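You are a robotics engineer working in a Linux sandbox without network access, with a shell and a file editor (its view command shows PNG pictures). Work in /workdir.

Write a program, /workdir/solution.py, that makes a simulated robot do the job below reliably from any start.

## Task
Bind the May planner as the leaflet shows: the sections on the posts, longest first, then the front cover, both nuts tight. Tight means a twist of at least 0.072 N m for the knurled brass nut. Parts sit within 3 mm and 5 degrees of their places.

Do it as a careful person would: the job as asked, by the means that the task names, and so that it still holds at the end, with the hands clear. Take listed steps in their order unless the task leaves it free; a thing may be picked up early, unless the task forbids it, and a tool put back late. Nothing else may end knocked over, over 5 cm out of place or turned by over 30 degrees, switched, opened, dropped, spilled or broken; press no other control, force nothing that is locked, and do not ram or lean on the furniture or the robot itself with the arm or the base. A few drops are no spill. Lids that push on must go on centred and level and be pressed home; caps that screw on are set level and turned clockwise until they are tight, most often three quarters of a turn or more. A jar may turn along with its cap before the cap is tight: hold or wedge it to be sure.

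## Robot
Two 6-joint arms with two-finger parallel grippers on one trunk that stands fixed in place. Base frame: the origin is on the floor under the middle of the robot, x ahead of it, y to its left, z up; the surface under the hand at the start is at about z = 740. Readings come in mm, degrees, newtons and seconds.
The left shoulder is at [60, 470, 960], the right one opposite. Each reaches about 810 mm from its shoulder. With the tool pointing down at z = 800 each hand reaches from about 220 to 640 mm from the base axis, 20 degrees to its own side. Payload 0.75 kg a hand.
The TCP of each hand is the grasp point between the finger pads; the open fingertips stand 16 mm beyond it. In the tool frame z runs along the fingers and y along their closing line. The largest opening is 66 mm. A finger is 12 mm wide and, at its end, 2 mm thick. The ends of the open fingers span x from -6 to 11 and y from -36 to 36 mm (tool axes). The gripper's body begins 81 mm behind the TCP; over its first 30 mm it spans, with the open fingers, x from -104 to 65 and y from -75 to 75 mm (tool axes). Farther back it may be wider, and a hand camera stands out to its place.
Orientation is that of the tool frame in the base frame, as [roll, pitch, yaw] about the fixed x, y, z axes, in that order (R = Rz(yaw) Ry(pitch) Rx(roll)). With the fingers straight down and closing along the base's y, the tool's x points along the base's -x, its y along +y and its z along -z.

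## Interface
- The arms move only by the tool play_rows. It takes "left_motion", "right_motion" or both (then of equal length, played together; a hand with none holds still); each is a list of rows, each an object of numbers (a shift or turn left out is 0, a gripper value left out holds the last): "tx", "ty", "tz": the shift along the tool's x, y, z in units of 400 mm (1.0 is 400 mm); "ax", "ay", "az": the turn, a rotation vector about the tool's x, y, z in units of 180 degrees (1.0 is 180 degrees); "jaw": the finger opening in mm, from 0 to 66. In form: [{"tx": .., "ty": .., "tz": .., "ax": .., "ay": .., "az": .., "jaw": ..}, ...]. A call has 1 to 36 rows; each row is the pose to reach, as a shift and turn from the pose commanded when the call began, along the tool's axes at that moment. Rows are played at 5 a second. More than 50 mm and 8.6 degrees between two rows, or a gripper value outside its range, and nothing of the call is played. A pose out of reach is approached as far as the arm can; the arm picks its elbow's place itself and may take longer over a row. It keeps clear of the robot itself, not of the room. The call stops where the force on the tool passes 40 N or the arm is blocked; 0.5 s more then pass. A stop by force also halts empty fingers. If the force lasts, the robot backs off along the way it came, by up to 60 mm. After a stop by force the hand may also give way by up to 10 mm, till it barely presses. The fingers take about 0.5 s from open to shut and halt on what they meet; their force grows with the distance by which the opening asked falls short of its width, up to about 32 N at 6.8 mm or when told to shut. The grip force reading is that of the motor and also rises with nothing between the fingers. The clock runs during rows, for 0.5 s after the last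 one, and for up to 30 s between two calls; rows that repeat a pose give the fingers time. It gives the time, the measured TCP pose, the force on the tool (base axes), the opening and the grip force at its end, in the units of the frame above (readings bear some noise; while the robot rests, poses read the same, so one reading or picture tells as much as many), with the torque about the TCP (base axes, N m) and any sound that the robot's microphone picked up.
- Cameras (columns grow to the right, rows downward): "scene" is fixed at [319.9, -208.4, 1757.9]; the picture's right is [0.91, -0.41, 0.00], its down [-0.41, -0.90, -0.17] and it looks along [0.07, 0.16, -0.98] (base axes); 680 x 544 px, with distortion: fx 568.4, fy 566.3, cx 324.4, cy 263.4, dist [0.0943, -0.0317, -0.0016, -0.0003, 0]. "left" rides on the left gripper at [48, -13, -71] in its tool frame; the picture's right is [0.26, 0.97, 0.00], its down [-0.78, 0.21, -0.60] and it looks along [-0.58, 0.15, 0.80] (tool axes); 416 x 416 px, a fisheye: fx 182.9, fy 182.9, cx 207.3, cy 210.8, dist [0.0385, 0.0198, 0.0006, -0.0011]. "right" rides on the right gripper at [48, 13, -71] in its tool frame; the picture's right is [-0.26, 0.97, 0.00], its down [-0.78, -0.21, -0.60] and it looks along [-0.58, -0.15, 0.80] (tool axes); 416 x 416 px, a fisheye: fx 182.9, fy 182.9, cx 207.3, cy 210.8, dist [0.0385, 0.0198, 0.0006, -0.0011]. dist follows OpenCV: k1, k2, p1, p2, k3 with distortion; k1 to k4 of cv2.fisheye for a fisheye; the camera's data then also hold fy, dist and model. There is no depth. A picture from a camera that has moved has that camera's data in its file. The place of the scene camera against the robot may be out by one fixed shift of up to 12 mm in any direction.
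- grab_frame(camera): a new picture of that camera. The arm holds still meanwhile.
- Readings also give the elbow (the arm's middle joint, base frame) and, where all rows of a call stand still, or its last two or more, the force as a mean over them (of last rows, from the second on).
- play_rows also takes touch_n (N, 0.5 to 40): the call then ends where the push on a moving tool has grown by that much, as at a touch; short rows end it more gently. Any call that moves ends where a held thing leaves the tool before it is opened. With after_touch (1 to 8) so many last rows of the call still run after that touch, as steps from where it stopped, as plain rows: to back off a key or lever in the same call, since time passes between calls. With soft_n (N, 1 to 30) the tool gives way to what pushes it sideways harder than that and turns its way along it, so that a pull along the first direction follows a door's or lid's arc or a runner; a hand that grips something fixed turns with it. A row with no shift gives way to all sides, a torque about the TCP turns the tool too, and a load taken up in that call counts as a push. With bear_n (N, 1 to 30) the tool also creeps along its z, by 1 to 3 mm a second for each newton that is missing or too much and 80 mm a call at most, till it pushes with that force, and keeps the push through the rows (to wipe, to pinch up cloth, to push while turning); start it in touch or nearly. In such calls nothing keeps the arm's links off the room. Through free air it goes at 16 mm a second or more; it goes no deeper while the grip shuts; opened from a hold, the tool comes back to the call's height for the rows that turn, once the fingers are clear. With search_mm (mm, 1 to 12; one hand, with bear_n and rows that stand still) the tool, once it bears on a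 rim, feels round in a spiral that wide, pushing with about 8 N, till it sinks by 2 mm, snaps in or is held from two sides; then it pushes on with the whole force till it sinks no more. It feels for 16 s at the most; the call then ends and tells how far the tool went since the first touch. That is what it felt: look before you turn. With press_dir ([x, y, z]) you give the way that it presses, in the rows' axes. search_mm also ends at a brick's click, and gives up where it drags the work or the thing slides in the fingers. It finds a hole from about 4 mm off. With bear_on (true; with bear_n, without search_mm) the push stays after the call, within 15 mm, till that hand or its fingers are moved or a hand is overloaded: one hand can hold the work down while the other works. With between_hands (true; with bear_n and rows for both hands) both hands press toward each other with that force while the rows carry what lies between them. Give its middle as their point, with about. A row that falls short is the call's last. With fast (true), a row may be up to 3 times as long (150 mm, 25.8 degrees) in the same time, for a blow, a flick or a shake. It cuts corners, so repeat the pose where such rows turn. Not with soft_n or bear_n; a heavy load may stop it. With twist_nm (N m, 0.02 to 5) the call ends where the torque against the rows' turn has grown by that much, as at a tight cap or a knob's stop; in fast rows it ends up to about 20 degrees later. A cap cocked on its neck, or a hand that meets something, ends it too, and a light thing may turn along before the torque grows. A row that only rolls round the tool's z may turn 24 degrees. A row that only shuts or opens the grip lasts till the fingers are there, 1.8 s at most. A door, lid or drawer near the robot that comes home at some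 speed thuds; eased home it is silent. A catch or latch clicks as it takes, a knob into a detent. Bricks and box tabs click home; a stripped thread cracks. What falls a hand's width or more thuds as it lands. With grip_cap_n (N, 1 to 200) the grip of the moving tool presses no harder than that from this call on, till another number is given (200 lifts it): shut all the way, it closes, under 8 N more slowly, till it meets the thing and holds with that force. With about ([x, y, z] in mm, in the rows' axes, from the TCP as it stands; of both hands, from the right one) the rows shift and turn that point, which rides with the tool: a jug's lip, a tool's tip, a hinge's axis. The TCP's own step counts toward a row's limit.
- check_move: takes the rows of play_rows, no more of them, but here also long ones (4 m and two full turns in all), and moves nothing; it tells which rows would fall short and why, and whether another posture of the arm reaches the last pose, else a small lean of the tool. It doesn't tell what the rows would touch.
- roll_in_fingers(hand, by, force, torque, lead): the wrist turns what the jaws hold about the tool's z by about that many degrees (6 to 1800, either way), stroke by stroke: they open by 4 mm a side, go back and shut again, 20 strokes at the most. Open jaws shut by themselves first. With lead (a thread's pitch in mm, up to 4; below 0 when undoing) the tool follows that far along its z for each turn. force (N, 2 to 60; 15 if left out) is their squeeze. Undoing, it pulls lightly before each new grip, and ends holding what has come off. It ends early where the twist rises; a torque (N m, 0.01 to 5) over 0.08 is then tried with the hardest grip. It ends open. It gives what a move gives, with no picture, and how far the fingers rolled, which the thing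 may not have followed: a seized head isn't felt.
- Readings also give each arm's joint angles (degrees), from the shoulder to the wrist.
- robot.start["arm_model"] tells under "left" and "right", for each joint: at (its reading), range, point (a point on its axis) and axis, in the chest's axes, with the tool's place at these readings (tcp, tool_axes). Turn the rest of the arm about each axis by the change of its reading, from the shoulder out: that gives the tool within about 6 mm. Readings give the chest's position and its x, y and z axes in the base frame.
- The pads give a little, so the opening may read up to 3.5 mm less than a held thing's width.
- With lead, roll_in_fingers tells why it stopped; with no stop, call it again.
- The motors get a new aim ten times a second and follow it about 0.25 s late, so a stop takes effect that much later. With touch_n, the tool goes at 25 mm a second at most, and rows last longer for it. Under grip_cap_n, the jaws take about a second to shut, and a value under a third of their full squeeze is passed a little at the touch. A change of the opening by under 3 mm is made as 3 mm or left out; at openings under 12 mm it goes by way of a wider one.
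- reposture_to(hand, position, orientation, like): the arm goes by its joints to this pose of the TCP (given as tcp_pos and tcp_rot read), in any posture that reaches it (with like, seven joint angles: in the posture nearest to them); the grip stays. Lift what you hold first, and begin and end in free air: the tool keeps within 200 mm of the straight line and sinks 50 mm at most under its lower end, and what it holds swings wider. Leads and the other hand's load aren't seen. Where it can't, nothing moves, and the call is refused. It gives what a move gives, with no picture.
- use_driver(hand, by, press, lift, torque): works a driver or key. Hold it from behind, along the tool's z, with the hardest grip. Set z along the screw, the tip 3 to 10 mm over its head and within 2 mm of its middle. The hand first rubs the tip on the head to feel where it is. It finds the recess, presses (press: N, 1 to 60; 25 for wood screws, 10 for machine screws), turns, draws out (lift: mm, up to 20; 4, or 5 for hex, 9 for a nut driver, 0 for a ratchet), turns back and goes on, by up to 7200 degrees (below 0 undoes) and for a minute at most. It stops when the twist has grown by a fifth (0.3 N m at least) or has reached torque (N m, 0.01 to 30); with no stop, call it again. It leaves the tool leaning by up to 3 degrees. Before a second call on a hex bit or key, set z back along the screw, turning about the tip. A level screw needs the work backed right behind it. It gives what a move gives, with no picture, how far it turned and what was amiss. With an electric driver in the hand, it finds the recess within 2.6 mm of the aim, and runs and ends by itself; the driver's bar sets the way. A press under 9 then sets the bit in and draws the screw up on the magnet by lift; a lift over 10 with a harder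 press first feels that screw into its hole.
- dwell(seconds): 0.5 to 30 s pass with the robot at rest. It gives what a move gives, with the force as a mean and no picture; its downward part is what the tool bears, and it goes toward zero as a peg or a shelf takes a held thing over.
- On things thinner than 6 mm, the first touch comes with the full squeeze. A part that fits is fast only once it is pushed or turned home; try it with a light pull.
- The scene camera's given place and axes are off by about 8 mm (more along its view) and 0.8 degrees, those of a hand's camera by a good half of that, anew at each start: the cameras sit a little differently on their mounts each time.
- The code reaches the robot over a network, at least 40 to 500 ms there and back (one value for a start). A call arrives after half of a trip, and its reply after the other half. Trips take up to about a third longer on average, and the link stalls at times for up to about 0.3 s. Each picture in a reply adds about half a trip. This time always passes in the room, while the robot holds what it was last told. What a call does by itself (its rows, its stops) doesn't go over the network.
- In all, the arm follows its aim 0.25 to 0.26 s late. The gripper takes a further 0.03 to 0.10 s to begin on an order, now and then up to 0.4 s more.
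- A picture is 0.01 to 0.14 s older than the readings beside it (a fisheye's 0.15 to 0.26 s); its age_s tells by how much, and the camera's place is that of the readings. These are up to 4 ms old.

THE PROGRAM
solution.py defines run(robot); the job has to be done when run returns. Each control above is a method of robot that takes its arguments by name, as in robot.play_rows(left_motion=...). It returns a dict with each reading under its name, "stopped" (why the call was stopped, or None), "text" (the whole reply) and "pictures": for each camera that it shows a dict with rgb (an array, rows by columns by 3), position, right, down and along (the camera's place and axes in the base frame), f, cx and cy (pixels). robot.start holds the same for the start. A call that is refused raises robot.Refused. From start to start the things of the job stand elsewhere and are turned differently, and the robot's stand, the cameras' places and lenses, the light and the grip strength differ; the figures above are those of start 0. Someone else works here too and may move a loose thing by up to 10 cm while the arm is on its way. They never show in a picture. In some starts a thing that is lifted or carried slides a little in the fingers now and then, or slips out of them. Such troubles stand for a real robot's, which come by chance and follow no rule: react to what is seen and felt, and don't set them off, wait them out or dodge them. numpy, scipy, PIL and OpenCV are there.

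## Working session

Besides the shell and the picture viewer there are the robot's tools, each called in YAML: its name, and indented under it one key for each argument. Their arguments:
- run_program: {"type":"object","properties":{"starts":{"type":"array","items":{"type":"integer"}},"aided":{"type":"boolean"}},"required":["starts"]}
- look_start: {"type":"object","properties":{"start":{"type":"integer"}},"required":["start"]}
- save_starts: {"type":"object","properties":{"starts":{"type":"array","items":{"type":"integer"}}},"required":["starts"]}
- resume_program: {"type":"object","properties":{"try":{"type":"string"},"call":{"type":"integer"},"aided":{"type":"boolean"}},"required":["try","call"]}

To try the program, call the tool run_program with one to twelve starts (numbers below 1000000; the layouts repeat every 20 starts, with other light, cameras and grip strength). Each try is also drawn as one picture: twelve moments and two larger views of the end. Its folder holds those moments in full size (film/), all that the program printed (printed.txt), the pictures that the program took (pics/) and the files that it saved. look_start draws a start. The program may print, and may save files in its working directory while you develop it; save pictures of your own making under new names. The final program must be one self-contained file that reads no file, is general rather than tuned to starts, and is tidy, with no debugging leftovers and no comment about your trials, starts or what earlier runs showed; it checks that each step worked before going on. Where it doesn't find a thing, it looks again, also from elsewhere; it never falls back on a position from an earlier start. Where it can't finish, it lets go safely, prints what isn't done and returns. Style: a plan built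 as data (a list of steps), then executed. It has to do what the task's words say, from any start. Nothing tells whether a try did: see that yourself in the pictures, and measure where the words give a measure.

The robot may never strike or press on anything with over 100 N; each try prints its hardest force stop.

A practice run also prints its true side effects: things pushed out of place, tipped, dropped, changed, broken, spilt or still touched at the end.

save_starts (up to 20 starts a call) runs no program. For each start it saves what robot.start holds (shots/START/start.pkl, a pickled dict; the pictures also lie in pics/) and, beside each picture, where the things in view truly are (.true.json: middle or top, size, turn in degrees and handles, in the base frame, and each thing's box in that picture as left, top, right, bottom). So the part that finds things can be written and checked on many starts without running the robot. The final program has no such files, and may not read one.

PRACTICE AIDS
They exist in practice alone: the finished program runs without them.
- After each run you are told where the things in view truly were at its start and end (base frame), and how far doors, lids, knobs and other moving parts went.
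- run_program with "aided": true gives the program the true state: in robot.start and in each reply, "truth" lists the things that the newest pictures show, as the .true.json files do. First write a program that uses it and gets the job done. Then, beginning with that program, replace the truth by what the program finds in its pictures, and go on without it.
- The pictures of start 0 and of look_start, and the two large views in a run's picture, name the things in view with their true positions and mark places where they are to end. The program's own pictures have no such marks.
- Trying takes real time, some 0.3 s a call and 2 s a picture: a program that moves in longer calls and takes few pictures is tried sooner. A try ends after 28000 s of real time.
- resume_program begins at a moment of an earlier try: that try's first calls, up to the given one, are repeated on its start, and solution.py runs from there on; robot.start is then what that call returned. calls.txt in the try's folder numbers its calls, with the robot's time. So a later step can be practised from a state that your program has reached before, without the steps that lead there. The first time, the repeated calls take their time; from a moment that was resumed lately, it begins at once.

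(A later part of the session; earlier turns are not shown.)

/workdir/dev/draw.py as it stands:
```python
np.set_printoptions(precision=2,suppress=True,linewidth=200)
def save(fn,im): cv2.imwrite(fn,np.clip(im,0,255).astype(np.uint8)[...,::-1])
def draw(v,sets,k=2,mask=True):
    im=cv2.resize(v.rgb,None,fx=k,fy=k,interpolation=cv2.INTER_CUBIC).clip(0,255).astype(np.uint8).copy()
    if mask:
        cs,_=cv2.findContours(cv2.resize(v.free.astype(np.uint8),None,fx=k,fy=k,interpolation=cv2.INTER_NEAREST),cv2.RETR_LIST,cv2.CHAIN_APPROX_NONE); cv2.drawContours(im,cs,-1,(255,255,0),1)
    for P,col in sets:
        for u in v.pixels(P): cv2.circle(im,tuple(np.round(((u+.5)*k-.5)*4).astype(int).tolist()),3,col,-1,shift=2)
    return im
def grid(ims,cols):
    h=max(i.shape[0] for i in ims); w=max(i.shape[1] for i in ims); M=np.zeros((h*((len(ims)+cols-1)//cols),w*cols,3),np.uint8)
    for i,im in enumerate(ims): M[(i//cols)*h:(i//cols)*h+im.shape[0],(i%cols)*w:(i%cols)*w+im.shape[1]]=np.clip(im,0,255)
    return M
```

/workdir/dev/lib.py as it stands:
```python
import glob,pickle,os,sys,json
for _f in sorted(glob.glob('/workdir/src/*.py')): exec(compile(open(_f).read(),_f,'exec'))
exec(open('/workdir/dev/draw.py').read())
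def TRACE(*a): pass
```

```bash
cd /workdir; cat src/60_job.py
```

```text
# ---------------------------------------------------------------- the job

def hand(arm, point, lean, at=(0, 0, 0), roll=0):
    """The tool leaning to its own side, with its point 'at' on the given point; unrolled, it closes along x."""
    s, c = np.sin(np.radians(lean)), np.cos(np.radians(lean))
    T = frame(point, (0, -arm.sign * c, s), -arm.sign * X, (0, -arm.sign * s, -c))
    return T @ pose(turn=roll * Z) @ pose(-np.asarray(at, float))


def upright(point):
    """The tool pointing straight down and closing along y."""
    return pose(point, 180 * Y)


def raised(T, height):
    return pose(height * Z) @ T


class Job:
    """The steps of the job. Poses are in the board's frame."""

    def __init__(self, robot):
        self.robot = robot
        self.arms = self.left, self.right = Arm(robot, "left"), Arm(robot, "right")
        self.board = Board(self.arms)
        self.leaves = {entry[0]: Leaf(*entry) for entry in LEAVES}
        self.stack, self.capped = [], set()
        self.home = None

    # -- moving

    def where(self, arm):
        return self.board.true_of(arm, arm.read)

    def go(self, arm, *poses, **options):
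        drive({arm: [self.board.read_of(arm, T) for T in poses]}, **options)

    def go_both(self, place, **options):
        drive({arm: [self.board.read_of(arm, place(arm))] for arm in self.arms}, **options)

    def rise(self, arm, height):
        """Lift the tool straight up to a height over the board."""
        T = self.where(arm)
        if T[2, 3] < height - 3:
            self.go(arm, raised(T, min(14, height - T[2, 3])), pace=NEAR_PACE, free=False)
            self.go(arm, raised(T, height - T[2, 3]), pace=CARRY_PACE)

    def travel(self, arm, T, **options):
        """Go to T over the top of everything on the board."""
        expect(arm.reaches(self.board.read_of(arm, T)), "a place is out of the arm's reach")
        self.rise(arm, CARRY_HEIGHT)
        self.go(arm, raised(T, max(0, CARRY_HEIGHT - T[2, 3])), T, pace=CARRY_PACE, **options)

    def withdraw(self, arm):
        """Let go and take the hand back over its own end of the board."""
        arm.grip(min(OPEN, arm.jaw + 15))
        arm.load = None
        self.rise(arm, CARRY_HEIGHT)
        if abs(np.degrees(arm.q[5])) > 100:
            arm.roll_to(-60)
        self.travel(arm, self.survey_pose(arm), jaw=OPEN)

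    def lower(self, arm, goal, point, gate=0.0, within=0.45, span=0):
        """Let the tool down to the goal step by step, keeping its point over its place there.

        The last 'gate' mm are begun only once all within 'span' of the point is in line.
        It ends early where the tool meets something, and returns how far short that is.
        """
        target, unloaded, waits, lag = apply(goal, point), arm.force[2], 0, 0
        for _ in range(60):
            now = self.where(arm)
            miss, yaw = apply(now, point) - target, heading(now @ inv(goal))
            push = arm.force[2] - unloaded
            TRACE("lower", arm, miss, yaw, push, lag)
            if miss[2] < 0.4 or push > 3 * TOUCH or (push > TOUCH and lag > 2):
                break
            room, gain = miss[2] - gate, 1.0
            if room > 0.6:
                down, gain = min(room, 3.5), 1.0 if gate else 0.5
            elif room < -1.5:
                down, gain = min(miss[2], 1.5), 0.5
            elif np.linalg.norm(miss[:2]) + span * abs(np.radians(yaw)) < within or waits > 7:
                down = min(miss[2], 1.5)
            else:
                down, waits = 0, waits + 1
            before = arm.read[2, 3]
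            arm.nudge(apply(arm.read, point), self.board.T[:3, :3] @ np.r_[-gain * miss[:2], -down], -gain * yaw)
            lag = max(0, 0.8 * lag + down - (before - arm.read[2, 3]))
        return miss[2]

    # -- looking

    def solids(self):
        return [leaf.solid(leaf.T) for leaf in self.leaves.values() if leaf.T is not None]

    def survey_pose(self, arm):
        out, height, lean = SURVEY
        return hand(arm, (0, arm.sign * out, height), lean)

    def note_leaves(self, view):
        """Note the loose leaves that a picture shows."""
        for name, T in find_leaves(view, self.leaves.values()).items():
            if self.leaves[name] not in self.stack:
                self.leaves[name].T = T

    def look(self, arm):
        view = self.board.glance(arm)
        self.board.track(arm, view, self.solids())
        return view

    def sight_board(self):
        """Search for the board in a picture from each hand."""
        if self.left.anchor:
            views = [self.board.glance(arm) for arm in self.arms]
            cameras, doubt = [self.board.T @ inv(view.board) for view in views], spread(10, 10, 4, 1.5, 1.5, 2)
        else:
            views = [arm.picture() for arm in self.arms]
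            cameras, doubt = [view.read for view in views], spread(22, 22, 8, 4, 4, 5)
        guess = search_board(views, cameras)
        if guess is None:
            return False
        self.board.suppose(guess, views, cameras, doubt)
        if not all([self.board.track(arm, view, self.solids()) for arm, view in zip(self.arms, views)]):
            return False
        self.board.register()
        TRACE("board", self.board.T)
        for view in views:
            self.note_leaves(view)
        return True

    def survey(self, shift=np.eye(4)):
        """Find the board anew from over both its ends; shift is how it should have moved."""
        for lift in (0, 40, 80):
            self.go_both(lambda arm: shift @ raised(self.survey_pose(arm), lift), jaw=OPEN)
            before = self.board.T @ shift
            if self.sight_board():
                return
            shift = inv(self.board.T) @ before
        raise Setback("the binding board can't be made out")

    # -- the board

    def find_board(self):
        out, height, lean = SURVEY
        for x, lift in ((470, 30), (400, 80), (520, 80)):
            for arm in self.arms:
                arm.anchor = None
                arm.jump(hand(arm, (x, arm.sign * out - 30, TABLE_HEIGHT + height + lift), lean))
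            if self.sight_board():
                return
        raise Setback("the binding board isn't to be seen")

    def calibrate_cameras(self):
        """Find where each camera sits on its hand, from its fingers' outline over the bare table."""
        waiting = list(self.arms)
        for x, out in ((0, 90), (60, 110), (-60, 70)):
            fits = {arm: Fit(inv(arm.given_mount), spread(5, 5, 6, 0.35, 0.35, 0.35), 0, 0, 0) for arm in waiting}
            for jaw in (OPEN, 44):
                self.go_both(lambda arm: hand(arm, (x, arm.sign * (BOARD_SIZE[1] / 2 + out), 80), 0), jaw=jaw)
                for arm, fit in fits.items():
                    view, edges = arm.picture(), finger_edges(arm.jaw)
                    view.free = view.lens
                    T = fit.T if fit.used else view.best_shift(fit.T, edges[::2], lattice((16, 2), (16, 2), (20, 2)))
                    fits[arm] = view.fit(T, edges, fit.cov, (5, 3, 2, 2))
            for arm, fit in fits.items():
                TRACE("mount", arm, fit)
                if fit.share > 0.8 and fit.rms < 0.3:
                    arm.mount = inv(fit.T)
                    waiting.remove(arm)
            if not waiting:
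                self.survey()
                self.home = self.board.T
                return
        raise Setback("a hand's camera can't be calibrated")

    def slide_board(self, place):
        """Take the board between both hands by its ends and slide it over the table."""
        goal = self.home if place is None else pose((*place, self.board.T[2, 3]))
        for _ in range(3):
            self.carry_board(goal)
            self.survey(inv(self.board.T) @ goal)
            miss = six(inv(goal) @ self.board.T)
            if np.linalg.norm(miss[:2]) < 14 and abs(miss[5]) < 3:
                return
        raise Setback("the board won't slide to its place")

    def carry_board(self, goal):
        """Press the pad of each hand's outer finger on an end of the board and take it along."""
        start, table = self.board.T, -BOARD_SIZE[2]

        def pad(arm, gap, z):
            tip = FINGER_TIP + arm.sign * OPEN / 2 * Y
            return hand(arm, (0, arm.sign * (BOARD_SIZE[1] / 2 + gap), z), SLIDE_LEAN, tip, 90 * arm.sign)

        self.go_both(lambda arm: pad(arm, 14, 60), jaw=OPEN)
        self.go_both(lambda arm: pad(arm, 14, table + 16), pace=NEAR_PACE)
        self.go_both(lambda arm: pad(arm, 14, table + 6), pace=3)
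        floor = dict.fromkeys(self.arms, table + 6)
        for _ in range(6):
            if all(arm.force[2] > TOUCH for arm in self.arms):
                break
            for arm in self.arms:
                floor[arm] -= 2 * (arm.force[2] <= TOUCH)
            self.go_both(lambda arm: pad(arm, 14, floor[arm]), pace=2, free=False)
            TRACE("slide", self)
        self.go_both(lambda arm: pad(arm, -SLIDE_SQUEEZE, floor[arm] + 3), pace=4, free=False)
        TRACE("slide", self)
        grip = {arm: inv(start) @ arm.read for arm in self.arms}
        lead = {arm: (arm.goal - arm.read)[:3, 3] for arm in self.arms}
        count = int(np.ceil(np.linalg.norm(goal[:2, 3] - start[:2, 3]) / 20))
        for k in range(count + 1):
            T = between(start, goal, min(1, (k + 1) / count))
            drive({arm: [pose(lead[arm]) @ T @ grip[arm]] for arm in self.arms}, pace=4, free=False)
            miss = {arm: (T @ grip[arm] - arm.read)[:3, 3] for arm in self.arms}
            TRACE("slide", self, miss)
            for arm in self.arms:
                along = np.mean([m[1] for m in miss.values()])
                lead[arm] += 0.7 * np.clip((miss[arm][0], along, miss[arm][2] + arm.force[2] / 8), -8, 8)
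        drive({arm: [pose(10 * arm.sign * goal[:3, 1] + 2 * Z) @ arm.read] for arm in self.arms}, pace=4, free=False)
        TRACE("slide", self)
        drive({arm: [raised(arm.goal, 70)] for arm in self.arms}, pace=CARRY_PACE)

    # -- the leaves

    def seat(self, leaf):
        """The leaf's pose on top of the stack."""
        top = CRADLE_TOP + sum(other.thickness for other in self.stack) + leaf.thickness
        return pose((CRADLE_X, BACK_BOARD_LENGTH / 2, top))

    @staticmethod
    def hover(leaf, gap):
        """The leaf's pose with its underside this far over the posts."""
        return pose((CRADLE_X, BACK_BOARD_LENGTH / 2, POST_TOP + gap + leaf.thickness))

    @staticmethod
    def grasp(arm, leaf):
        """The tool's pose in the leaf's frame."""
        return hand(arm, (0, -LEAF_GRIP, -leaf.thickness - TIP_BELOW), LEAF_LEAN, FINGER_TIP)

    def sight_posts(self):
        """While the cradle is still bare, learn which readings put each hand over the posts."""
        leaf = self.leaves[COVER]
        for arm in self.arms:
            for gap in (60, 8):
                self.go(arm, self.hover(leaf, gap) @ self.grasp(arm, leaf), pace=CARRY_PACE)
                expect(self.board.track(arm, self.board.glance(arm), self.solids()), "the cradle isn't to be seen")
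            self.travel(arm, self.survey_pose(arm))

    def search_leaf(self, leaf):
        """Look for a leaf from over all parts of the board."""
        for x, out, height in SEARCH:
            for arm in self.arms:
                if leaf.T is None:
                    self.travel(arm, hand(arm, (x, arm.sign * out, height), SURVEY[2]), jaw=OPEN)
                    self.note_leaves(self.look(arm))
                    self.travel(arm, self.survey_pose(arm))
        expect(leaf.T is not None, f"the {leaf.name} isn't to be seen")

    def bind(self, name):
        leaf = self.leaves[name]
        self.search_leaf(leaf)
        arm = self.left if apply(leaf.T, leaf.middle)[1] > 40 else self.right
        self.pick_leaf(arm, leaf)
        self.thread_leaf(arm, leaf)
        self.release_leaf(arm, leaf)
        self.travel(arm, self.survey_pose(arm))

    def pick_leaf(self, arm, leaf):
        grasp, T, leaf.T = self.grasp(arm, leaf), leaf.T, None
        self.travel(arm, raised(T @ grasp, 65), jaw=OPEN)
        for height, doubt in ((24, spread(6, 6, 4, 2, 2, 3)), (8, spread(2, 2, 1.5, 1, 1, 1))):
            view = self.board.glance(arm)
            fit = view.fit_wide(view.board @ T, leaf.edges, doubt, pivot=leaf.middle)
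            TRACE("leaf", arm, view, fit, leaf.edges, (), view.board @ T)
            expect(fit.used > 60 and fit.share > 0.7, f"the {leaf.name} isn't where it was")
            T = inv(view.board) @ fit.T
            self.go(arm, raised(T @ grasp, height), pace=NEAR_PACE)
        self.lower(arm, T @ grasp, FINGER_TIP, gate=5, within=1.5)
        arm.grip(LEAF_WIDTH - 10, grip_cap_n=LEAF_FORCE)
        expect(abs(arm.jaw - LEAF_WIDTH) < 3.5, f"the fingers missed the {leaf.name}")
        arm.load, arm.held, arm.source = leaf, inv(self.where(arm)) @ T, T
        TRACE("grip", arm, arm.held)
        self.rise(arm, CARRY_HEIGHT)

    def watch_leaf(self, arm, leaf):
        """Measure how the leaf sits in the fingers, and where they are; returns the leaf's pose."""
        expect(abs(arm.jaw - LEAF_WIDTH) < 3.5, f"the {leaf.name} slipped out")
        view, guess = self.board.glance(arm), inv(arm.mount) @ arm.held
        for doubt in (spread(1, 2, 1.5, 2, 1, 1), spread(2, 8, 3, 8, 3, 3)):
            fit = view.fit_wide(guess, leaf.edges, doubt, pivot=(0, -LEAF_GRIP, 0))
            TRACE("held", arm, view, fit, leaf.edges, (), guess)
            if fit.used > 50 and fit.share > 0.55:
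                arm.held = arm.mount @ fit.T
                self.board.track(arm, view, self.solids(), [leaf.solid(arm.held)])
                return self.where(arm) @ arm.held
        raise Setback(f"the {leaf.name} can't be made out in the fingers")

    def thread_leaf(self, arm, leaf):
        """Bring the leaf's holes over the tips of the posts."""
        middle = np.r_[np.mean(HOLES, 0), 0]
        self.go(arm, self.hover(leaf, 28) @ inv(arm.held), pace=CARRY_PACE)
        self.watch_leaf(arm, leaf)
        for _ in range(ATTEMPTS):
            self.go(arm, self.hover(leaf, 22) @ inv(arm.held), self.hover(leaf, 9) @ inv(arm.held), pace=3)
            if tilt(self.watch_leaf(arm, leaf)) < 2.5:
                self.lower(arm, self.hover(leaf, -5) @ inv(arm.held), apply(arm.held, middle), gate=6.5, span=37)
                holes = apply(self.watch_leaf(arm, leaf), [(*hole, -leaf.thickness) for hole in HOLES])
                TRACE("holes", holes - POSTS)
                if holes[:, 2].max() < POST_TOP - 2.5 and abs(holes - POSTS)[:, :2].max() < HOLE_RADIUS:
                    return
            self.rise(arm, CARRY_HEIGHT)
        raise Setback(f"the {leaf.name} won't go on the posts")

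    def release_leaf(self, arm, leaf):
        """Run the leaf down the posts, let it go and see that it lies on the stack."""
        seat, held = self.seat(leaf), arm.held
        below = max(0, -apply(inv(held), FINGER_TIP)[2] - leaf.thickness + 1.5)
        self.lower(arm, raised(seat, below + 0.5) @ inv(held), apply(held, np.r_[np.mean(HOLES, 0), 0]))
        arm.grip(OPEN)
        arm.load = None
        self.go(arm, self.hover(leaf, 9) @ inv(held), pace=NEAR_PACE)
        view = self.board.glance(arm)
        self.board.track(arm, view, self.solids() + [leaf.solid(seat)])
        fit = view.fit(view.board @ seat, leaf.edges, spread(1, 1, 1.5, 1, 1, 1), (4, 3, 2), pivot=leaf.middle)
        TRACE("seated", arm, view, fit, leaf.edges, (), view.board @ seat)
        leaf.T = inv(view.board) @ fit.T
        miss = apply(leaf.T, leaf.middle) - apply(seat, leaf.middle)
        expect(fit.share > 0.5 and abs(miss).max() < 3, f"the {leaf.name} doesn't lie on the stack")
        self.stack.append(leaf)

    # -- the nuts

    def search_nut(self, arm):
        """The pose of a loose nut."""
        for x, y in NUT_SEARCH:
            over = upright((x, y, 125))
            if arm.reaches(self.board.read_of(arm, over)):
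                self.travel(arm, over, jaw=NUT_OPENING)
                found = find_nuts(self.look(arm), self.solids())
                if found:
                    return max(found, key=lambda T: T[1, 3])
        raise Setback("no loose nut is to be seen")

    def fit_nut(self, arm, view, guess, doubt):
        """The nut's pose in the camera's frame."""
        edges = Nut.outline(guess)
        reach = 2 * np.sqrt(doubt[0, 0])
        start = view.best_shift(guess, edges, lattice((reach, 0.5), (reach, 0.5), (0, 1)))
        fit = view.fit(start, edges, doubt, (3, 2, 2), noise=0.7)
        TRACE("nutfit", arm, view, fit, edges, (), guess)
        expect(fit.used >= 10 and fit.share > 0.6, "the nut isn't where it was")
        return fit.T

    def pick_nut(self, arm):
        """Take a nut with the fingertips down on the board, which tells how deep it sits in them."""
        T, held = self.search_nut(arm), pose((NUT_IN_PADS, 0, FINGER_TIP[2] - NUT_HEIGHT), 180 * Y)
        self.travel(arm, raised(T @ inv(held), 45))
        for doubt, height in ((4, 22), (2, 16)):
            view = self.board.glance(arm)
            T = inv(view.board) @ self.fit_nut(arm, view, view.board @ T, spread(doubt, doubt, 0.3, 0.1, 0.1, 0.1))
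            T = pose(T[:3, 3])
            self.go(arm, raised(T @ inv(held), height), pace=NEAR_PACE)
        short = self.lower(arm, raised(T @ inv(held), -6), held[:3, 3], gate=12, within=0.7)
        expect(abs(short - 6) < 4.5, "the fingers didn't reach the board beside the nut")
        arm.grip(NUT_RADIUS, grip_cap_n=NUT_FORCE)
        expect(abs(arm.jaw - Nut.width) < 3, "the fingers missed the nut")
        arm.load, arm.held, arm.source = Nut, held, self.where(arm) @ held
        self.watch_nut(arm, self.board.glance(arm))
        self.rise(arm, CARRY_HEIGHT)

    def watch_nut(self, arm, view):
        """Measure how the nut sits in the fingers; returns how far it has moved in them."""
        expect(abs(arm.jaw - Nut.width) < 3, "the nut slipped out")
        view.free, before = view.lens, arm.held
        arm.held = arm.mount @ self.fit_nut(arm, view, inv(arm.mount) @ before, spread(1.5, 0.2, 0.2, 0.1, 0.1, 0.1))
        TRACE("in hand", arm.held[:3, 3])
        return np.linalg.norm((arm.held - before)[:3, 3])

    def set_nut(self, arm, post):
        """Set the nut over the post's tip."""
        def over(gap):
            return pose(post + (gap + NUT_HEIGHT) * Z) @ inv(arm.held)

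        for _ in range(2):
            self.go(arm, over(35), pace=CARRY_PACE)
            expect(self.watch_nut(arm, self.look(arm)) < 1.2, "the nut has shifted in the fingers")
            self.go(arm, over(10), pace=3)
            self.look(arm)
            short = self.lower(arm, over(-8), apply(arm.held, -NUT_HEIGHT * Z), gate=9.5)
            TRACE("set", short - 8)
            if 3 < short < 7.1:
                arm.load = None
                return
        raise Setback("the nut won't go on the post")

    def return_to_nut(self, arm, post, angle):
        """Let go of the nut on the post, roll back to this angle and put the fingers round it again."""
        arm.grip(NUT_OPENING)
        arm.roll_to(angle)
        point = np.array([NUT_IN_PADS, 0, FINGER_TIP[2]])
        target = np.r_[post[:2], STACK_TOP + 3]
        miss = apply(self.where(arm), point) - target
        if abs(miss[2]) > 1.7 or np.linalg.norm(miss[:2]) > 4:
            self.go(arm, pose(-miss) @ self.where(arm), pace=2)
        for _ in range(4):
            miss = apply(self.where(arm), point) - target
            TRACE("  centre", miss.round(1))
            if np.linalg.norm(miss[:2]) < 0.9:
                break
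            arm.nudge(apply(arm.read, point), self.board.T[:3, :3] @ np.r_[-miss[:2], 0], 0)

    def grip_nut(self, arm, number, force):
        arm.grip(NUT_RADIUS - 2, grip_cap_n=force)
        if abs(arm.jaw - Nut.width) > 3:
            self.capped.discard(number)
            raise Setback("the nut isn't on the post")

    def tighten_nut(self, arm, number):
        """Turn on by small steps; tells whether the nut took the full twist, over the joint's own friction."""
        self.return_to_nut(arm, POSTS[number], -STROKE / 2)
        twists = []
        for _ in range(6):
            arm.roll(1.5)
            twists.append(arm.twist)
        friction = np.mean(twists[1:])
        self.grip_nut(arm, number, HARDEST_GRIP)
        for _ in range(24):
            arm.roll(2)
            twists.append(arm.twist)
            if np.mean(twists[-3:]) - friction >= FINAL_TWIST:
                TRACE("twists", np.round(twists, 2))
                return True
        TRACE("twists", np.round(twists, 2))
        return False

    def fasten(self, number):
        arm, post = self.left, POSTS[number]
        if number in self.capped:
            self.travel(arm, upright(post + 30 * Z), jaw=NUT_OPENING)
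            self.look(arm)
            self.return_to_nut(arm, post, -STROKE / 2)
            self.grip_nut(arm, number, NUT_FORCE)
        else:
            self.pick_nut(arm)
            self.set_nut(arm, post)
            self.capped.add(number)
        for _ in range(MOST_STROKES):
            try:
                arm.roll_to(STROKE / 2, twist_nm=SEATED_TWIST)
                TRACE("stroke", arm.jaw, arm.twist, arm.force)
            except Setback:
                TRACE("stroke stopped", arm.jaw, arm.twist, np.degrees(arm.q[5]).round())
                if self.tighten_nut(arm, number):
                    self.withdraw(arm)
                    return
            self.return_to_nut(arm, post, -STROKE / 2)
            self.grip_nut(arm, number, NUT_FORCE)
        raise Setback("the nut doesn't get tight")

    # -- after a setback

    def recover(self):
        """Put down what a hand still holds and take both hands out of the way."""
        for arm in self.arms:
            if arm.load and abs(arm.jaw - arm.load.width) < 3.5:
                down = arm.source @ inv(arm.held)
                self.travel(arm, raised(down, 12))
                self.lower(arm, down, FINGER_TIP)
            if arm.anchor:
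                self.withdraw(arm)
```

```bash
cd /workdir; cat dev/trace.py dev/build.py dev/replay.py; grep -n "SETBACK\|step \|seated\|holes" runs/019_start1/dbg.txt | cut -c1-220
```

```text
import pickle, os, time, traceback
DBG=open(os.environ.get('DBG','dbg.txt'),'w'); SHOTS=[]; STATE={'calls':0,'pics':0}
def P(*a):
    print(f"[{STATE['calls']}/{STATE['pics']}]",*a,file=DBG); DBG.flush()
def delta(A,B,pivot=(0,0,0)): return six(inv(A@pose(pivot))@B@pose(pivot))
def TRACE(tag,*a):
    if tag=='track':
        arm,view,fit,edges,hid=a; t0=inv(view.board)@inv(arm.mount); t1=inv(fit.T)@inv(arm.mount)
        P(tag,arm.side,f'{fit.used}/{fit.seen} {fit.rms:.2f} at',t1[:3,3].round(0),'inn',np.r_[t1[:3,3]-t0[:3,3],turn_of(t1@inv(t0))].round(1),'sig',fit.sigma[:3].round(1))
        e=edges.moved(fit.T); SHOTS.append((tag,STATE['pics'],view,e.point[view.visible(e.point,hid)]))
    elif tag in('leaf','held','seated','nutfit'):
        arm,view,fit,edges,hid,guess=a
        P(tag,arm.side,f'{fit.used}/{fit.seen} {fit.rms:.2f} inn',delta(guess,fit.T,(0,-51,0) if tag!='nutfit' else (0,0,0)).round(1),'sig',fit.sigma.round(1))
        e=edges.moved(fit.T); SHOTS.append((tag,STATE['pics'],view,e.point[view.visible(e.point,hid)]))
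    elif tag=='head':
        if os.environ.get('V'): P(tag,f'{a[0].used}/{a[0].seen}',six(a[1]).round(0),a[2])
    elif tag=='miss':
        arm,A,B=a; P(tag,(A[:3,3]-B[:3,3]).round(1),turn_of(A@inv(B)).round(1),'z %.1f'%A[2,3],'F',arm.force)
    elif tag=='lower':
        arm,miss,yaw,push,lag=a; P('  low',miss.round(1),'yaw %.2f push %.1f lag %.1f'%(yaw,push,lag))
    elif tag=='holes': P(tag,a[0].round(1).ravel())
    elif tag=='step': P(tag,*a); snap(); STATE['done']+=1
    elif tag=='board': P(tag,six(a[0]).round(1))
    elif tag=='mount': P(tag,a[0].side,a[1].used,'%.2f'%a[1].rms,inv(a[1].T)[:3,3])
    elif tag=='slide': P(tag,*[f'{arm.read[:3,3].round(1)} F{arm.force.round(0)} '+(str(a[1][arm].round(1)) if len(a)>1 else '') for arm in a[0].arms])
    elif tag=='grip': P(tag,a[0].jaw,six(inv(a[1])).round(1))
    else: P(tag,*a)

class Packer(pickle.Pickler):
    def persistent_id(s,o):
        if isinstance(o,Recorder): return 'robot'
        if isinstance(o,type) and globals().get(o.__name__) is o and o.__name__[0].isupper() and o.__name__ not in('Rotation','ConvexHull'): return o.__name__
class Unpacker(pickle.Unpickler):
    def persistent_load(s,k): return STATE['robot'] if k=='robot' else globals()[k]
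def snap():
    with open(STATE.get('dir','.')+f"/snap_{STATE['calls']}.pkl",'wb') as f:
        Packer(f).dump((STATE['done'],STATE['calls'],STATE['pics'],STATE['job'].__dict__))
_init=Job.__init__
def _keep(self,robot):
    STATE['job']=self; _init(self,robot)
    if STATE.get('snap'):
        done,STATE['calls'],STATE['pics'],d=Unpacker(open(STATE['snap'],'rb')).load()
        for old,new in zip(d['arms'],self.arms):
            for k,v in new.__dict__.items(): old.__dict__.setdefault(k,v)
        for n,old in d['leaves'].items():
            for k,v in self.leaves[n].__dict__.items():
                if k!='T': setattr(old,k,v)
        d['board'].edges=self.board.edges
        self.__dict__.update(d); STATE['done']=done; del PLAN[:done]
        if globals().get('experiment'): PLAN[:]=[('experiment',experiment)]; globals()['ATTEMPTS']=1
Job.__init__=_keep
class Recorder:
    def __init__(s,robot,past=(),snap=None):
        s.robot=robot; s.past=list(past); s.log=[]
        if s.past: _,kw,s.start=s.past.pop(0); snap=kw.get('snap')
        elif snap: s.start=load_log(os.path.dirname(snap)+'/log.pkl')[0][2]
        else: s.start=robot.start
        STATE.update(snap=snap,robot=s,done=0)
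        s.log.append(('start',{'snap':snap},s.start)); s.Refused=getattr(robot,'Refused',RuntimeError)
    def __getattr__(s,name):
        def call(**kw):
            if s.past:
                n,_,r=s.past.pop(0)
                if n!=name: raise SystemExit(f'replay diverged: {n} vs {name}')
            elif s.robot is None: raise SystemExit('replay over')
            else: r=getattr(s.robot,name)(**kw)
            STATE['calls']+=1; STATE['pics']+=name=='grab_frame'
            s.log.append((name,kw,r))
            for l in r['text'].split('\n'):
                if any(w in l for w in('sound','heard','micro')): P('SOUND',l)
            return r
        return call
    def dump(s):
        out=[]
        for n,kw,r in s.log:
            r=dict(r); r['pictures']={c:dict(p,rgb=cv2.imencode('.png',p['rgb'])[1]) for c,p in r.get('pictures',{}).items() if c!='scene'}; out.append((n,kw,r))
        pickle.dump(out,open('log.pkl','wb'))
def load_log(fn):
    L=pickle.load(open(fn,'rb'))
    for n,kw,r in L:
        for p in r['pictures'].values(): p['rgb']=cv2.imdecode(p['rgb'],1)
    return L
_run=run
def run(robot):
    rec=Recorder(robot,snap=SNAP)
    try: _run(rec); snap()
    except Exception: P(traceback.format_exc()); print(traceback.format_exc()[-400:])
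    finally: rec.dump()
# usage: build.py [final | RUN NCALLS [experiment.py]]
import sys,glob,re,os
src=''.join(open(f).read() for f in sorted(glob.glob('/workdir/src/*.py')))
if len(sys.argv)>1 and sys.argv[1]=='final':
    src=''.join(l for l in src.splitlines(True) if not l.strip().startswith('TRACE('))
else:
    snap=f'/workdir/runs/{sys.argv[1]}/snap_{sys.argv[2]}.pkl' if len(sys.argv)>2 else None
    assert not snap or os.path.exists(snap),snap
    src+='\nnp.set_printoptions(precision=2,suppress=True,linewidth=200)\nSNAP=%r\n'%(snap,)+open('/workdir/dev/trace.py').read()
    if len(sys.argv)>3: src+='\n'+open(sys.argv[3]).read()
compile(src,'solution.py','exec'); open('/workdir/solution.py','w').write(src)
# usage: replay.py RUN [pics cols scale]: replays offline with the run's own solution.py (env NEW=1: with src), writes /tmp/dbg.txt and /tmp/m.png
import os,sys; os.environ['DBG']='/tmp/dbg.txt'
def boot(name):
    if os.environ.get('NEW'):
        exec(open('/workdir/dev/lib.py').read(),globals()); exec(compile(open('/workdir/dev/trace.py').read(),'trace','exec'),globals())
        if os.environ.get('EXP'): exec(open(os.environ['EXP']).read(),globals())
    else:
        exec(compile(open(f'/workdir/runs/{name}/solution.py').read(),'solution','exec'),globals()); exec(open('/workdir/dev/draw.py').read(),globals())
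    np.set_printoptions(precision=2,suppress=True,linewidth=200)
def replay(name):
    os.makedirs('/tmp/snaps',exist_ok=True); STATE['dir']='/tmp/snaps'
    try: _run(Recorder(None,load_log(f'/workdir/runs/{name}/log.pkl'))); snap()
    except SystemExit as e: P(e)
def show(pics,cols=4,k=1,out='/tmp/m.png'):
    ims=[]
    for n in pics:
        sh=[s for s in SHOTS if s[1]==n]
        if not sh: continue
        im=draw(sh[0][2],[(s[3],(255,0,0) if s[0]=='track' else (0,0,255)) for s in sh],k,False); cv2.putText(im,str(n),(5,20),0,.7,(255,255,255),2); ims.append(im)
    save(out,grid(ims,cols))
if __name__=='__main__':
    if os.path.exists('/tmp/m.png'): os.remove('/tmp/m.png')
    boot(sys.argv[1]); replay(sys.argv[1])
    if len(sys.argv)>2: show(eval(sys.argv[2]),int(sys.argv[3]),int(sys.argv[4]))
1:[0/0] step find the binding board
5:[4/2] step calibrate the cameras
11:[13/8] step bring the board within both hands' reach
27:[32/10] step sight the posts
32:[46/14] step put the blue section on the posts
54:[69/19] holes [-1.1  1.2 -5.  -1.1  1.2 -4.6]
60:[75/20] seated left 82/214 0.16 inn [-2.7  0.7  2.3  0.8  0.5 -1.1] sig [0.3 0.6 0.6 0.6 0.9 0.2]
61:[75/20] SETBACK the blue section doesn't lie on the stack
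96:[118/25] holes [-0.7 -1.  -5.2 -0.7 -1.  -5.1]
108:[130/26] seated right 186/214 0.16 inn [-0.4  0.1  0.9 -0.2  0.6  0.1] sig [0.  0.1 0.1 0.1 0.4 0. ]
109:[133/26] step put the purple section on the posts
136:[161/31] holes [-0.3  0.7 -4.8 -0.1  0.7 -5.7]
142:[166/32] seated right 145/201 0.31 inn [ 1.4  4.1 13.8  1.   0.6 -0. ] sig [0.1 0.2 0.2 0.1 0.9 0. ]
143:[166/32] SETBACK the purple section doesn't lie on the stack
144:[172/32] SETBACK row 1 steps farther than a row can; nothing moved
145:[172/32] SETBACK row 1 steps farther than a row can; nothing moved
146:[176/32] SETBACK row 1 steps farther than a row can; nothing moved
148:[179/33] SETBACK row 1 steps farther than a row can; nothing moved
149:[183/33] SETBACK row 1 steps farther than a row can; nothing moved
151:[186/34] SETBACK row 1 steps farther than a row can; nothing moved
152:[190/34] SETBACK row 1 steps farther than a row can; nothing moved
154:[193/35] SETBACK row 1 steps farther than a row can; nothing moved
155:[197/35] SETBACK row 1 steps farther than a row can; nothing moved
```

```bash
cd /workdir; sed -n 32,143p runs/019_start1/dbg.txt | cut -c1-150
```

```text
[46/14] step put the blue section on the posts
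[48/15] leaf left 216/216 0.23 inn [-0.3  1.1 -3.4  0.4  0.4  0.9] sig [0.  0.1 0.2 0.1 0.4 0. ]
[50/16] leaf left 198/198 0.17 inn [ 0.2  0.1 -0.6 -0.1 -0.5  0.4] sig [0.  0.1 0.1 0.1 0.4 0. ]
[51/16]   low [ 0.8 -1.8  8.4] yaw -0.02 push 0.0 lag 0.0
[52/16]   low [-1.2 -1.4  4.8] yaw -0.15 push 0.8 lag 0.0
[53/16]   low [-1.5  1.3  3.1] yaw -0.16 push -0.2 lag 0.0
[54/16]   low [-1.4  1.7  1.8] yaw -0.08 push 0.4 lag 0.2
[55/16]   low [-0.   1.   0.6] yaw 0.19 push -0.1 lag 0.5
[56/16]   low [-0.3  1.1 -0.7] yaw 0.27 push 0.5 lag 0.0
[57/16] grip 54.2 [   0.9  -53.1    9.9  117.9 -117.9   18.8]
[61/17] held left 150/157 0.16 inn [ 0.9 -0.5 -0.6 -0.3 -0.5  0.1] sig [0.  0.1 0.1 0.1 0.3 0. ]
[61/17] track left 50/63 0.12 at [52. 43. 89.] inn [ 0.3 -0.   0.6  0.  -0.   0.2] sig [0.5 0.7 0.3]
[63/18] held left 149/157 0.15 inn [ 0. -0.  0.  0.  0.  0.] sig [0.  0.1 0.1 0.1 0.3 0. ]
[63/18] track left 46/59 0.10 at [51. 48. 78.] inn [ 0.4 -0.1  0.6 -0.  -0.  -0. ] sig [0.2 0.4 0.2]
[63/18]   low [ 0.9  1.1 15.5] yaw 0.23 push 0.0 lag 0.0
[64/18]   low [-0.1  0.1 12.6] yaw 0.16 push -0.7 lag 0.7
[65/18]   low [ 0.7 -0.1 10. ] yaw -0.36 push -1.0 lag 1.3
[66/18]   low [-0.6  0.5  5.1] yaw -0.10 push -1.0 lag 0.0
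[67/18]   low [-1.   0.6  3.5] yaw -0.08 push -0.9 lag 0.0
[68/18]   low [-1.1  0.5  0.2] yaw -0.03 push -1.2 lag 0.0
[69/19] held left 149/157 0.17 inn [ 0.  -0.   0.1  0.1  0.  -0. ] sig [0.  0.1 0.1 0.1 0.3 0. ]
[69/19] track left 53/65 0.10 at [49. 49. 63.] inn [-0.1 -0.1  0.6  0.  -0.  -0. ] sig [0.1 0.4 0.2]
[69/19] holes [-1.1  1.2 -5.  -1.1  1.2 -4.6]
[69/19]   low [-1.1  1.2 31.1] yaw -0.05 push 0.0 lag 0.0
[70/19]   low [ 0.1 -1.6 30.5] yaw 0.15 push -0.2 lag 2.8
[71/19]   low [ 1.  -1.1 29.5] yaw 0.14 push 2.8 lag 4.6
[72/19]   low [ 0.7 -1.3 27.8] yaw 0.12 push 5.7 lag 5.5
[75/20] track left 81/149 0.24 at [50. 50. 70.] inn [ 0.2 -0.1  0.3  0.1  0.1  0.1] sig [0.1 0.2 0.1]
[75/20] seated left 82/214 0.16 inn [-2.7  0.7  2.3  0.8  0.5 -1.1] sig [0.3 0.6 0.6 0.6 0.9 0.2]
[75/20] SETBACK the blue section doesn't lie on the stack
[84/21] leaf right 176/211 0.26 inn [ 3.8  1.1 16.  -3.5 -7.2  1.3] sig [0.  0.2 0.2 0.1 0.5 0. ]
[86/22] leaf right 197/210 0.26 inn [ 0.3 -2.4  5.7  0.3 -8.8 -0. ] sig [0.  0.1 0.2 0.1 0.3 0. ]
[87/22]   low [-0.1 -0.3  5.1] yaw -0.01 push 0.0 lag 0.0
[88/22]   low [-0.2 -0.3  5.3] yaw -0.01 push 0.6 lag 1.7
[89/22]   low [1.5 0.3 5.1] yaw -0.06 push 1.4 lag 2.7
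[90/22]   low [0.5 0.9 5.2] yaw -0.26 push 2.0 lag 2.2
[91/22]   low [-0.7 -0.1  3.5] yaw -0.24 push 1.0 lag 1.6
[92/22]   low [-0.8 -0.1  3.6] yaw -0.24 push 0.5 lag 2.9
[93/22]   low [1.  0.5 4.1] yaw 0.66 push 1.7 lag 4.3
[94/22]   low [-1.1 -0.2  3.6] yaw 0.34 push 1.2 lag 4.4
[95/22]   low [ 0.8 -0.8  3.9] yaw -0.24 push 2.2 lag 5.3
[96/22]   low [1.2 2.9 5.1] yaw -0.39 push 1.7 lag 6.8
[97/22]   low [-0.5 -0.1  2.9] yaw -0.11 push 2.2 lag 3.4
[98/22]   low [-0.8 -0.1  2.7] yaw -0.09 push 2.0 lag 4.0
[99/22]   low [1.2 0.7 3.2] yaw 0.23 push 3.1 lag 5.1
[100/22]   low [ 0.6 -1.   2.5] yaw 0.28 push 2.6 lag 5.0
[101/22]   low [ 0.1 -0.8  2.3] yaw 0.21 push 3.5 lag 5.3
[102/22]   low [-0.9  1.2  0.8] yaw -0.01 push 1.7 lag 4.1
[103/22]   low [-1.3  0.8 -0.9] yaw -0.08 push 2.3 lag 2.4
[104/22] grip 54.2 [  -0.3  -68.4    8.5 -117.6 -117.9  -19.1]
[108/23] held right 172/188 0.13 inn [-0.2  0.8  1.8  1.3 -1.  -0.2] sig [0.  0.1 0.1 0.1 0.2 0. ]
[108/23] track right 84/97 0.11 at [52. 32. 99.] inn [ 0.4 -0.   0.1 -0.1  0.1  0. ] sig [0.3 0.6 0.2]
[110/24] held right 172/188 0.12 inn [ 0.   0.  -0.  -0.   0.1 -0. ] sig [0.  0.1 0.1 0.1 0.2 0. ]
[110/24] track right 78/91 0.13 at [49. 31. 75.] inn [-0.4  0.   0.3  0.1  0.   0. ] sig [0.1 0.3 0.1]
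[110/24]   low [-0.5  0.4 16.5] yaw -0.17 push 0.0 lag 0.0
[111/24]   low [-0.8  0.1 11.6] yaw -0.07 push 0.0 lag 0.0
[112/24]   low [-0.9  0.3  8.4] yaw 0.03 push -0.3 lag 0.4
[113/24]   low [ 1.  -0.8  6.8] yaw 0.13 push 0.4 lag 0.5
[114/24]   low [-0.5  0.1  3.8] yaw -0.18 push -0.4 lag 0.0
[115/24]   low [-0.1  0.6  3.7] yaw -0.21 push -0.1 lag 1.3
[116/24]   low [-0.   0.8  3. ] yaw -0.14 push 0.2 lag 1.8
[117/24]   low [-0.9 -0.7 -0.8] yaw 0.02 push 0.1 lag 0.0
[118/25] held right 171/189 0.14 inn [ 0.  -0.   0.2  0.1 -0.1 -0. ] sig [0.  0.1 0.1 0.1 0.2 0. ]
[118/25] track right 60/73 0.08 at [49. 30. 59.] inn [ 0.4  0.2  0.6  0.  -0.1 -0. ] sig [0.1 0.3 0.1]
[118/25] holes [-0.7 -1.  -5.2 -0.7 -1.  -5.1]
[118/25]   low [-0.7 -1.  27.1] yaw 0.04 push 0.0 lag 0.0
[119/25]   low [-0.3 -0.4 27.1] yaw 0.07 push 2.3 lag 3.4
[120/25]   low [ 0.8  0.3 24.3] yaw 0.08 push -0.2 lag 3.2
[121/25]   low [ 1.1  0.3 21.3] yaw -0.05 push -0.9 lag 3.1
[122/25]   low [ 0.4  1.  16.6] yaw 0.01 push -1.0 lag 1.3
[123/25]   low [-0.4  0.3 12.4] yaw 0.07 push -0.5 lag 0.4
[124/25]   low [-0.2  0.5 10.3] yaw 0.17 push -0.4 lag 1.7
[125/25]   low [-0.3  0.4  7.2] yaw 0.14 push -0.2 lag 1.8
[126/25]   low [0.1 0.2 3.3] yaw 0.14 push -0.2 lag 1.0
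[127/25]   low [0.3 0.4 1.3] yaw 0.24 push 4.3 lag 2.1
[130/26] track right 165/178 0.13 at [47. 29. 66.] inn [-0.1 -0.1 -0.9 -0.   0.2  0. ] sig [0.1 0.1 0.1]
[130/26] seated right 186/214 0.16 inn [-0.4  0.1  0.9 -0.2  0.6  0.1] sig [0.  0.1 0.1 0.1 0.4 0. ]
[133/26] step put the purple section on the posts
[135/27] leaf right 206/206 0.22 inn [ 0.6 -3.  -1.6  0.9  0.5 -0.2] sig [0.  0.1 0.2 0.1 0.4 0. ]
[137/28] leaf right 202/202 0.18 inn [ 0.4  0.2  0.2  0.  -0.1  0.1] sig [0.  0.1 0.1 0.1 0.3 0. ]
[138/28]   low [-0.8 -0.5  7.2] yaw -0.09 push 0.0 lag 0.0
[139/28]   low [-0.3 -0.2  5. ] yaw 0.18 push -0.6 lag 0.0
[140/28]   low [-0.3 -0.6  3.3] yaw 0.11 push -0.1 lag 0.0
[141/28]   low [-0.6 -0.6  2. ] yaw -0.06 push -1.1 lag 0.2
[142/28]   low [1.1 0.3 1.3] yaw -0.01 push 0.0 lag 1.0
[143/28]   low [ 0.5 -0.3  0.1] yaw 0.29 push -0.4 lag 0.9
[144/28] grip 54.2 [  -0.3  -69.7    9.2 -117.4 -117.8  -18.9]
[148/29] held right 156/179 0.20 inn [-0.2 -0.2  0.6  0.1  0.4  0.2] sig [0.  0.1 0.1 0.1 0.3 0. ]
[148/29] track right 99/131 0.15 at [48. 27. 89.] inn [-0.3  0.   0.5 -0.   0.   0.1] sig [0.2 0.5 0.1]
[150/30] held right 163/179 0.20 inn [ 0.   0.1 -0.4  0.1  0.9 -0. ] sig [0.  0.1 0.1 0.1 0.2 0. ]
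[150/30] track right 68/91 0.11 at [49. 32. 75.] inn [-0.2 -0.   0.4  0.  -0.  -0. ] sig [0.1 0.3 0.1]
[150/30]   low [-1.   2.1 14. ] yaw -0.24 push 0.0 lag 0.0
[151/30]   low [ 0.8  0.2 10.4] yaw -0.08 push -0.4 lag 0.0
[152/30]   low [-0.1 -1.3  6.1] yaw -0.10 push 1.9 lag 0.0
[153/30]   low [ 0.8 -0.6  5.7] yaw -0.02 push 0.4 lag 0.0
[154/30]   low [ 0.1 -0.5  5.5] yaw -0.13 push -0.5 lag 0.0
[155/30]   low [0.4 1.1 5.4] yaw -0.09 push -0.1 lag 0.0
[156/30]   low [-0.6 -0.6  4.6] yaw 0.30 push -0.8 lag 0.0
[157/30]   low [ 0.  -0.5  4. ] yaw 0.34 push -0.2 lag 0.8
[158/30]   low [-0.4 -0.7  2.1] yaw 0.30 push -0.6 lag 0.3
[159/30]   low [-0.6 -0.7  0.4] yaw 0.23 push 0.2 lag 0.2
[160/30]   low [ 0.6  0.8 -0.7] yaw 0.11 push -0.7 lag 0.0
[161/31] held right 174/180 0.17 inn [-0.1 -0.1  0.4  0.3 -0.9 -0. ] sig [0.  0.1 0.1 0.1 0.2 0. ]
[161/31] track right 60/77 0.09 at [50. 31. 60.] inn [-0.5  0.1 -0.3 -0.3  0.2  0.1] sig [0.1 0.4 0.1]
[161/31] holes [-0.3  0.7 -4.8 -0.1  0.7 -5.7]
[161/31]   low [-0.2  0.6 25. ] yaw 0.10 push 0.0 lag 0.0
[162/31]   low [ 0.8  1.1 24.9] yaw -0.03 push 3.5 lag 3.3
[163/31]   low [ 1.4  1.3 24.9] yaw -0.09 push 4.3 lag 6.0
[166/32] track right 86/179 0.26 at [50. 26. 68.] inn [ 0.3 -0.2 -0.1 -0.  -0.  -0. ] sig [0.1 0.2 0.1]
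[166/32] track right 84/176 0.26 at [50. 22. 68.] inn [ 0.3 -4.6 -0.4  0.1 -0.  -0. ] sig [0.1 0.2 0.1]
[166/32] seated right 145/201 0.31 inn [ 1.4  4.1 13.8  1.   0.6 -0. ] sig [0.1 0.2 0.2 0.1 0.9 0. ]
[166/32] SETBACK the purple section doesn't lie on the stack
```

```bash
cd /workdir; for s in 18 4; do echo == $s; grep -n -B16 "doesn't lie" runs/019_start$s/dbg.txt | cut -c1-150; done
```

```text
== 18
63-[84/20]   low [ 1.7  0.4 16.4] yaw 0.65 push 0.0 lag 0.0
64-[85/20]   low [-0.3 -0.3 12.1] yaw 0.20 push 0.7 lag 0.0
65-[86/20]   low [-1.5 -0.2  7.6] yaw -0.36 push 0.3 lag 0.0
66-[87/20]   low [-0.1 -0.3  4.9] yaw -0.13 push -0.4 lag 0.0
67-[88/20]   low [ 0.1 -0.3  4.1] yaw -0.13 push 0.1 lag 0.7
68-[89/20]   low [ 0.5 -0.4  3.8] yaw -0.10 push 0.3 lag 1.8
69-[90/20]   low [-0.7  0.9  1.2] yaw -0.09 push -0.1 lag 0.3
70-[91/20]   low [ 0.8  0.3 -1. ] yaw 0.00 push 0.3 lag 0.0
71-[92/21] held left 141/141 0.16 inn [-0.   0.   0.   0.   0.1  0. ] sig [0.  0.1 0.1 0.1 0.2 0. ]
72-[92/21] track left 81/92 0.20 at [51. 48. 62.] inn [ 0.  -0.  -0.2 -0.   0.2 -0.1] sig [0.3 0.5 0.1]
73-[92/21] holes [ 1.5  0.7 -6.2  1.5  0.7 -5.5]
74-[92/21]   low [ 1.5  0.8 30.4] yaw -0.04 push 0.0 lag 0.0
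75-[93/21]   low [ 0.7  0.2 29.5] yaw -0.05 push 2.0 lag 2.7
76-[94/21]   low [ 0.6 -0.3 29.4] yaw 0.25 push 5.1 lag 5.6
77-[97/22] track left 105/159 0.18 at [48. 50. 70.] inn [ 0.3 -0.1  0.2  0.   0.1  0.2] sig [0.1 0.3 0.1]
78-[97/22] seated left 76/190 0.15 inn [-3.8  0.5  3.3  0.8  0.3  1.5] sig [0.4 0.7 1.1 0.9 1.  0.3]
79:[97/22] SETBACK the blue section doesn't lie on the stack
--
115-[144/29]   low [ 0.5 -0.7  7.7] yaw -0.20 push 0.4 lag 0.7
116-[145/29]   low [0.  0.7 6.9] yaw -0.07 push -0.5 lag 0.8
117-[146/29]   low [-0.6 -0.2  4. ] yaw -0.04 push -0.2 lag 0.0
118-[147/29]   low [-0.6 -0.3  3.8] yaw 0.06 push 0.5 lag 1.3
119-[148/29]   low [-0.3 -0.2  2.5] yaw 0.16 push -0.9 lag 1.2
120-[149/29]   low [0.1 0.3 0.2] yaw 0.19 push 0.1 lag 0.2
121-[150/30] held right 168/186 0.19 inn [-0.  0. -0.  0. -0.  0.] sig [0.  0.1 0.1 0.1 0.2 0. ]
122-[150/30] track right 63/80 0.09 at [50. 33. 53.] inn [-0.  -0.   0.2  0.   0.  -0. ] sig [0.1 0.1 0.1]
123-[150/30] holes [-0.3 -0.3 -4.4 -0.1 -0.3 -5.2]
124-[150/30]   low [-0.3 -0.3 22.7] yaw 0.13 push 0.0 lag 0.0
125-[151/30]   low [ 1.7  1.2 22.7] yaw 0.08 push 1.1 lag 3.4
126-[152/30]   low [ 1.3  1.3 19.8] yaw 0.08 push 3.4 lag 3.2
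127-[153/30]   low [ 1.   1.3 19.8] yaw 0.11 push 4.5 lag 6.1
128-[156/31] track right 87/174 0.25 at [51. 31. 68.] inn [-0.2 -0.3 -0.1  0.1  0.   0.1] sig [0.1 0.1 0.1]
129-[156/31] track right 85/173 0.29 at [53. 28. 66.] inn [ 2.3 -3.4 -1.9  0.2  0.9 -0.6] sig [0.1 0.2 0.1]
130-[156/31] seated right 69/203 0.32 inn [ 0.6 -1.1 -0.1 -1.1 -0.  -0.2] sig [0.1 0.5 1.  0.6 1.  0.1]
131:[156/31] SETBACK the blue section doesn't lie on the stack
== 4
170-[196/36]   low [-0.4  0.2  5.5] yaw -0.21 push 0.1 lag 0.0
171-[197/36]   low [-0.4  0.3  5.3] yaw -0.21 push -0.1 lag 0.0
172-[198/36]   low [0.3 0.3 4.2] yaw 0.39 push -0.4 lag 0.0
173-[199/36]   low [0.4 0.4 4. ] yaw 0.32 push -1.1 lag 1.3
174-[200/36]   low [0.3 0.7 3.2] yaw 0.39 push 0.0 lag 1.7
175-[201/36]   low [0.5 0.6 3. ] yaw 0.39 push -0.1 lag 2.7
176-[202/36]   low [ 0.1 -0.1 -0.3] yaw -0.18 push -0.5 lag 0.4
177-[203/37] held left 156/163 0.27 inn [ 0.   0.6 -0.4  0.6  0.8 -0. ] sig [0.  0.1 0.1 0.1 0.2 0. ]
178-[203/37] track left 79/93 0.08 at [51. 49. 61.] inn [-0.2  0.1  0.4  0.   0.  -0. ] sig [0.1 0.2 0.2]
179-[203/37] holes [ 0.9  0.  -6.2  0.6  0.  -5.8]
180-[203/37]   low [ 0.8  0.  17. ] yaw -0.24 push 0.0 lag 0.0
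181-[204/37]   low [ 0.1 -0.2 16.3] yaw -0.09 push 0.6 lag 2.8
182-[205/37]   low [ 1.4 -0.3 16. ] yaw -0.03 push 3.7 lag 5.4
183-[206/37]   low [ 1.8 -0.6 15.9] yaw 0.00 push 6.9 lag 7.7
184-[209/38] track left 153/167 0.16 at [50. 50. 71.] inn [ 0.1  0.1  0.3  0.   0.  -0. ] sig [0.1 0.1 0.1]
185-[209/38] seated left 119/184 0.20 inn [ 1.4 -0.1  4.4  0.8  0.3 -0.1] sig [0.1 0.2 0.3 0.1 0.9 0. ]
186:[209/38] SETBACK the yellow section doesn't lie on the stack
--
204-[237/42]   low [-0.3 -0.5  7. ] yaw 0.01 push -0.1 lag 0.5
205-[238/42]   low [ 0.5 -0.3  5.1] yaw -0.05 push -0.8 lag 0.0
206-[239/42]   low [ 0.1 -0.2  4.9] yaw -0.12 push 0.6 lag 0.0
207-[240/42]   low [ 0.2 -0.2  4.8] yaw -0.02 push 0.6 lag 1.4
208-[241/42]   low [-0.1  0.1  4. ] yaw -0.02 push 0.7 lag 1.8
209-[242/42]   low [-0.1 -0.4  2.8] yaw 0.08 push 0.5 lag 1.8
210-[243/42]   low [ 0.2 -0.2  1.6] yaw 0.08 push 0.4 lag 1.7
211-[244/42]   low [ 0.1 -0.2 -1.3] yaw 0.01 push 0.5 lag 0.1
212-[245/43] held right 154/160 0.16 inn [ 0.  -0.   0.   0.1  0.1 -0. ] sig [0.  0.1 0.1 0.1 0.2 0. ]
213-[245/43] track right 100/130 0.24 at [49. 32. 60.] inn [-0.4 -0.  -0.  -0.  -0.1 -0. ] sig [0.1 0.4 0.1]
214-[245/43] holes [-1.2 -0.2 -6.3 -1.2 -0.2 -6.1]
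215-[245/43]   low [-1.2 -0.2 16.1] yaw -0.03 push 0.0 lag 0.0
216-[246/43]   low [ 0.2  0.8 15.8] yaw -0.09 push 2.8 lag 3.1
217-[247/43]   low [ 0.6  0.9 15.7] yaw -0.02 push 7.0 lag 5.9
218-[250/44] track right 164/227 0.27 at [48. 31. 68.] inn [ 0.  -0.1 -0.2  0.   0.  -0. ] sig [0.1 0.1 0.1]
219-[250/44] seated right 69/180 0.13 inn [ 0.3 -0.4  1.2 -1.5  0.2  0.7] sig [0.2 0.6 0.6 0.7 0.8 0.2]
220:[250/44] SETBACK the yellow section doesn't lie on the stack
```

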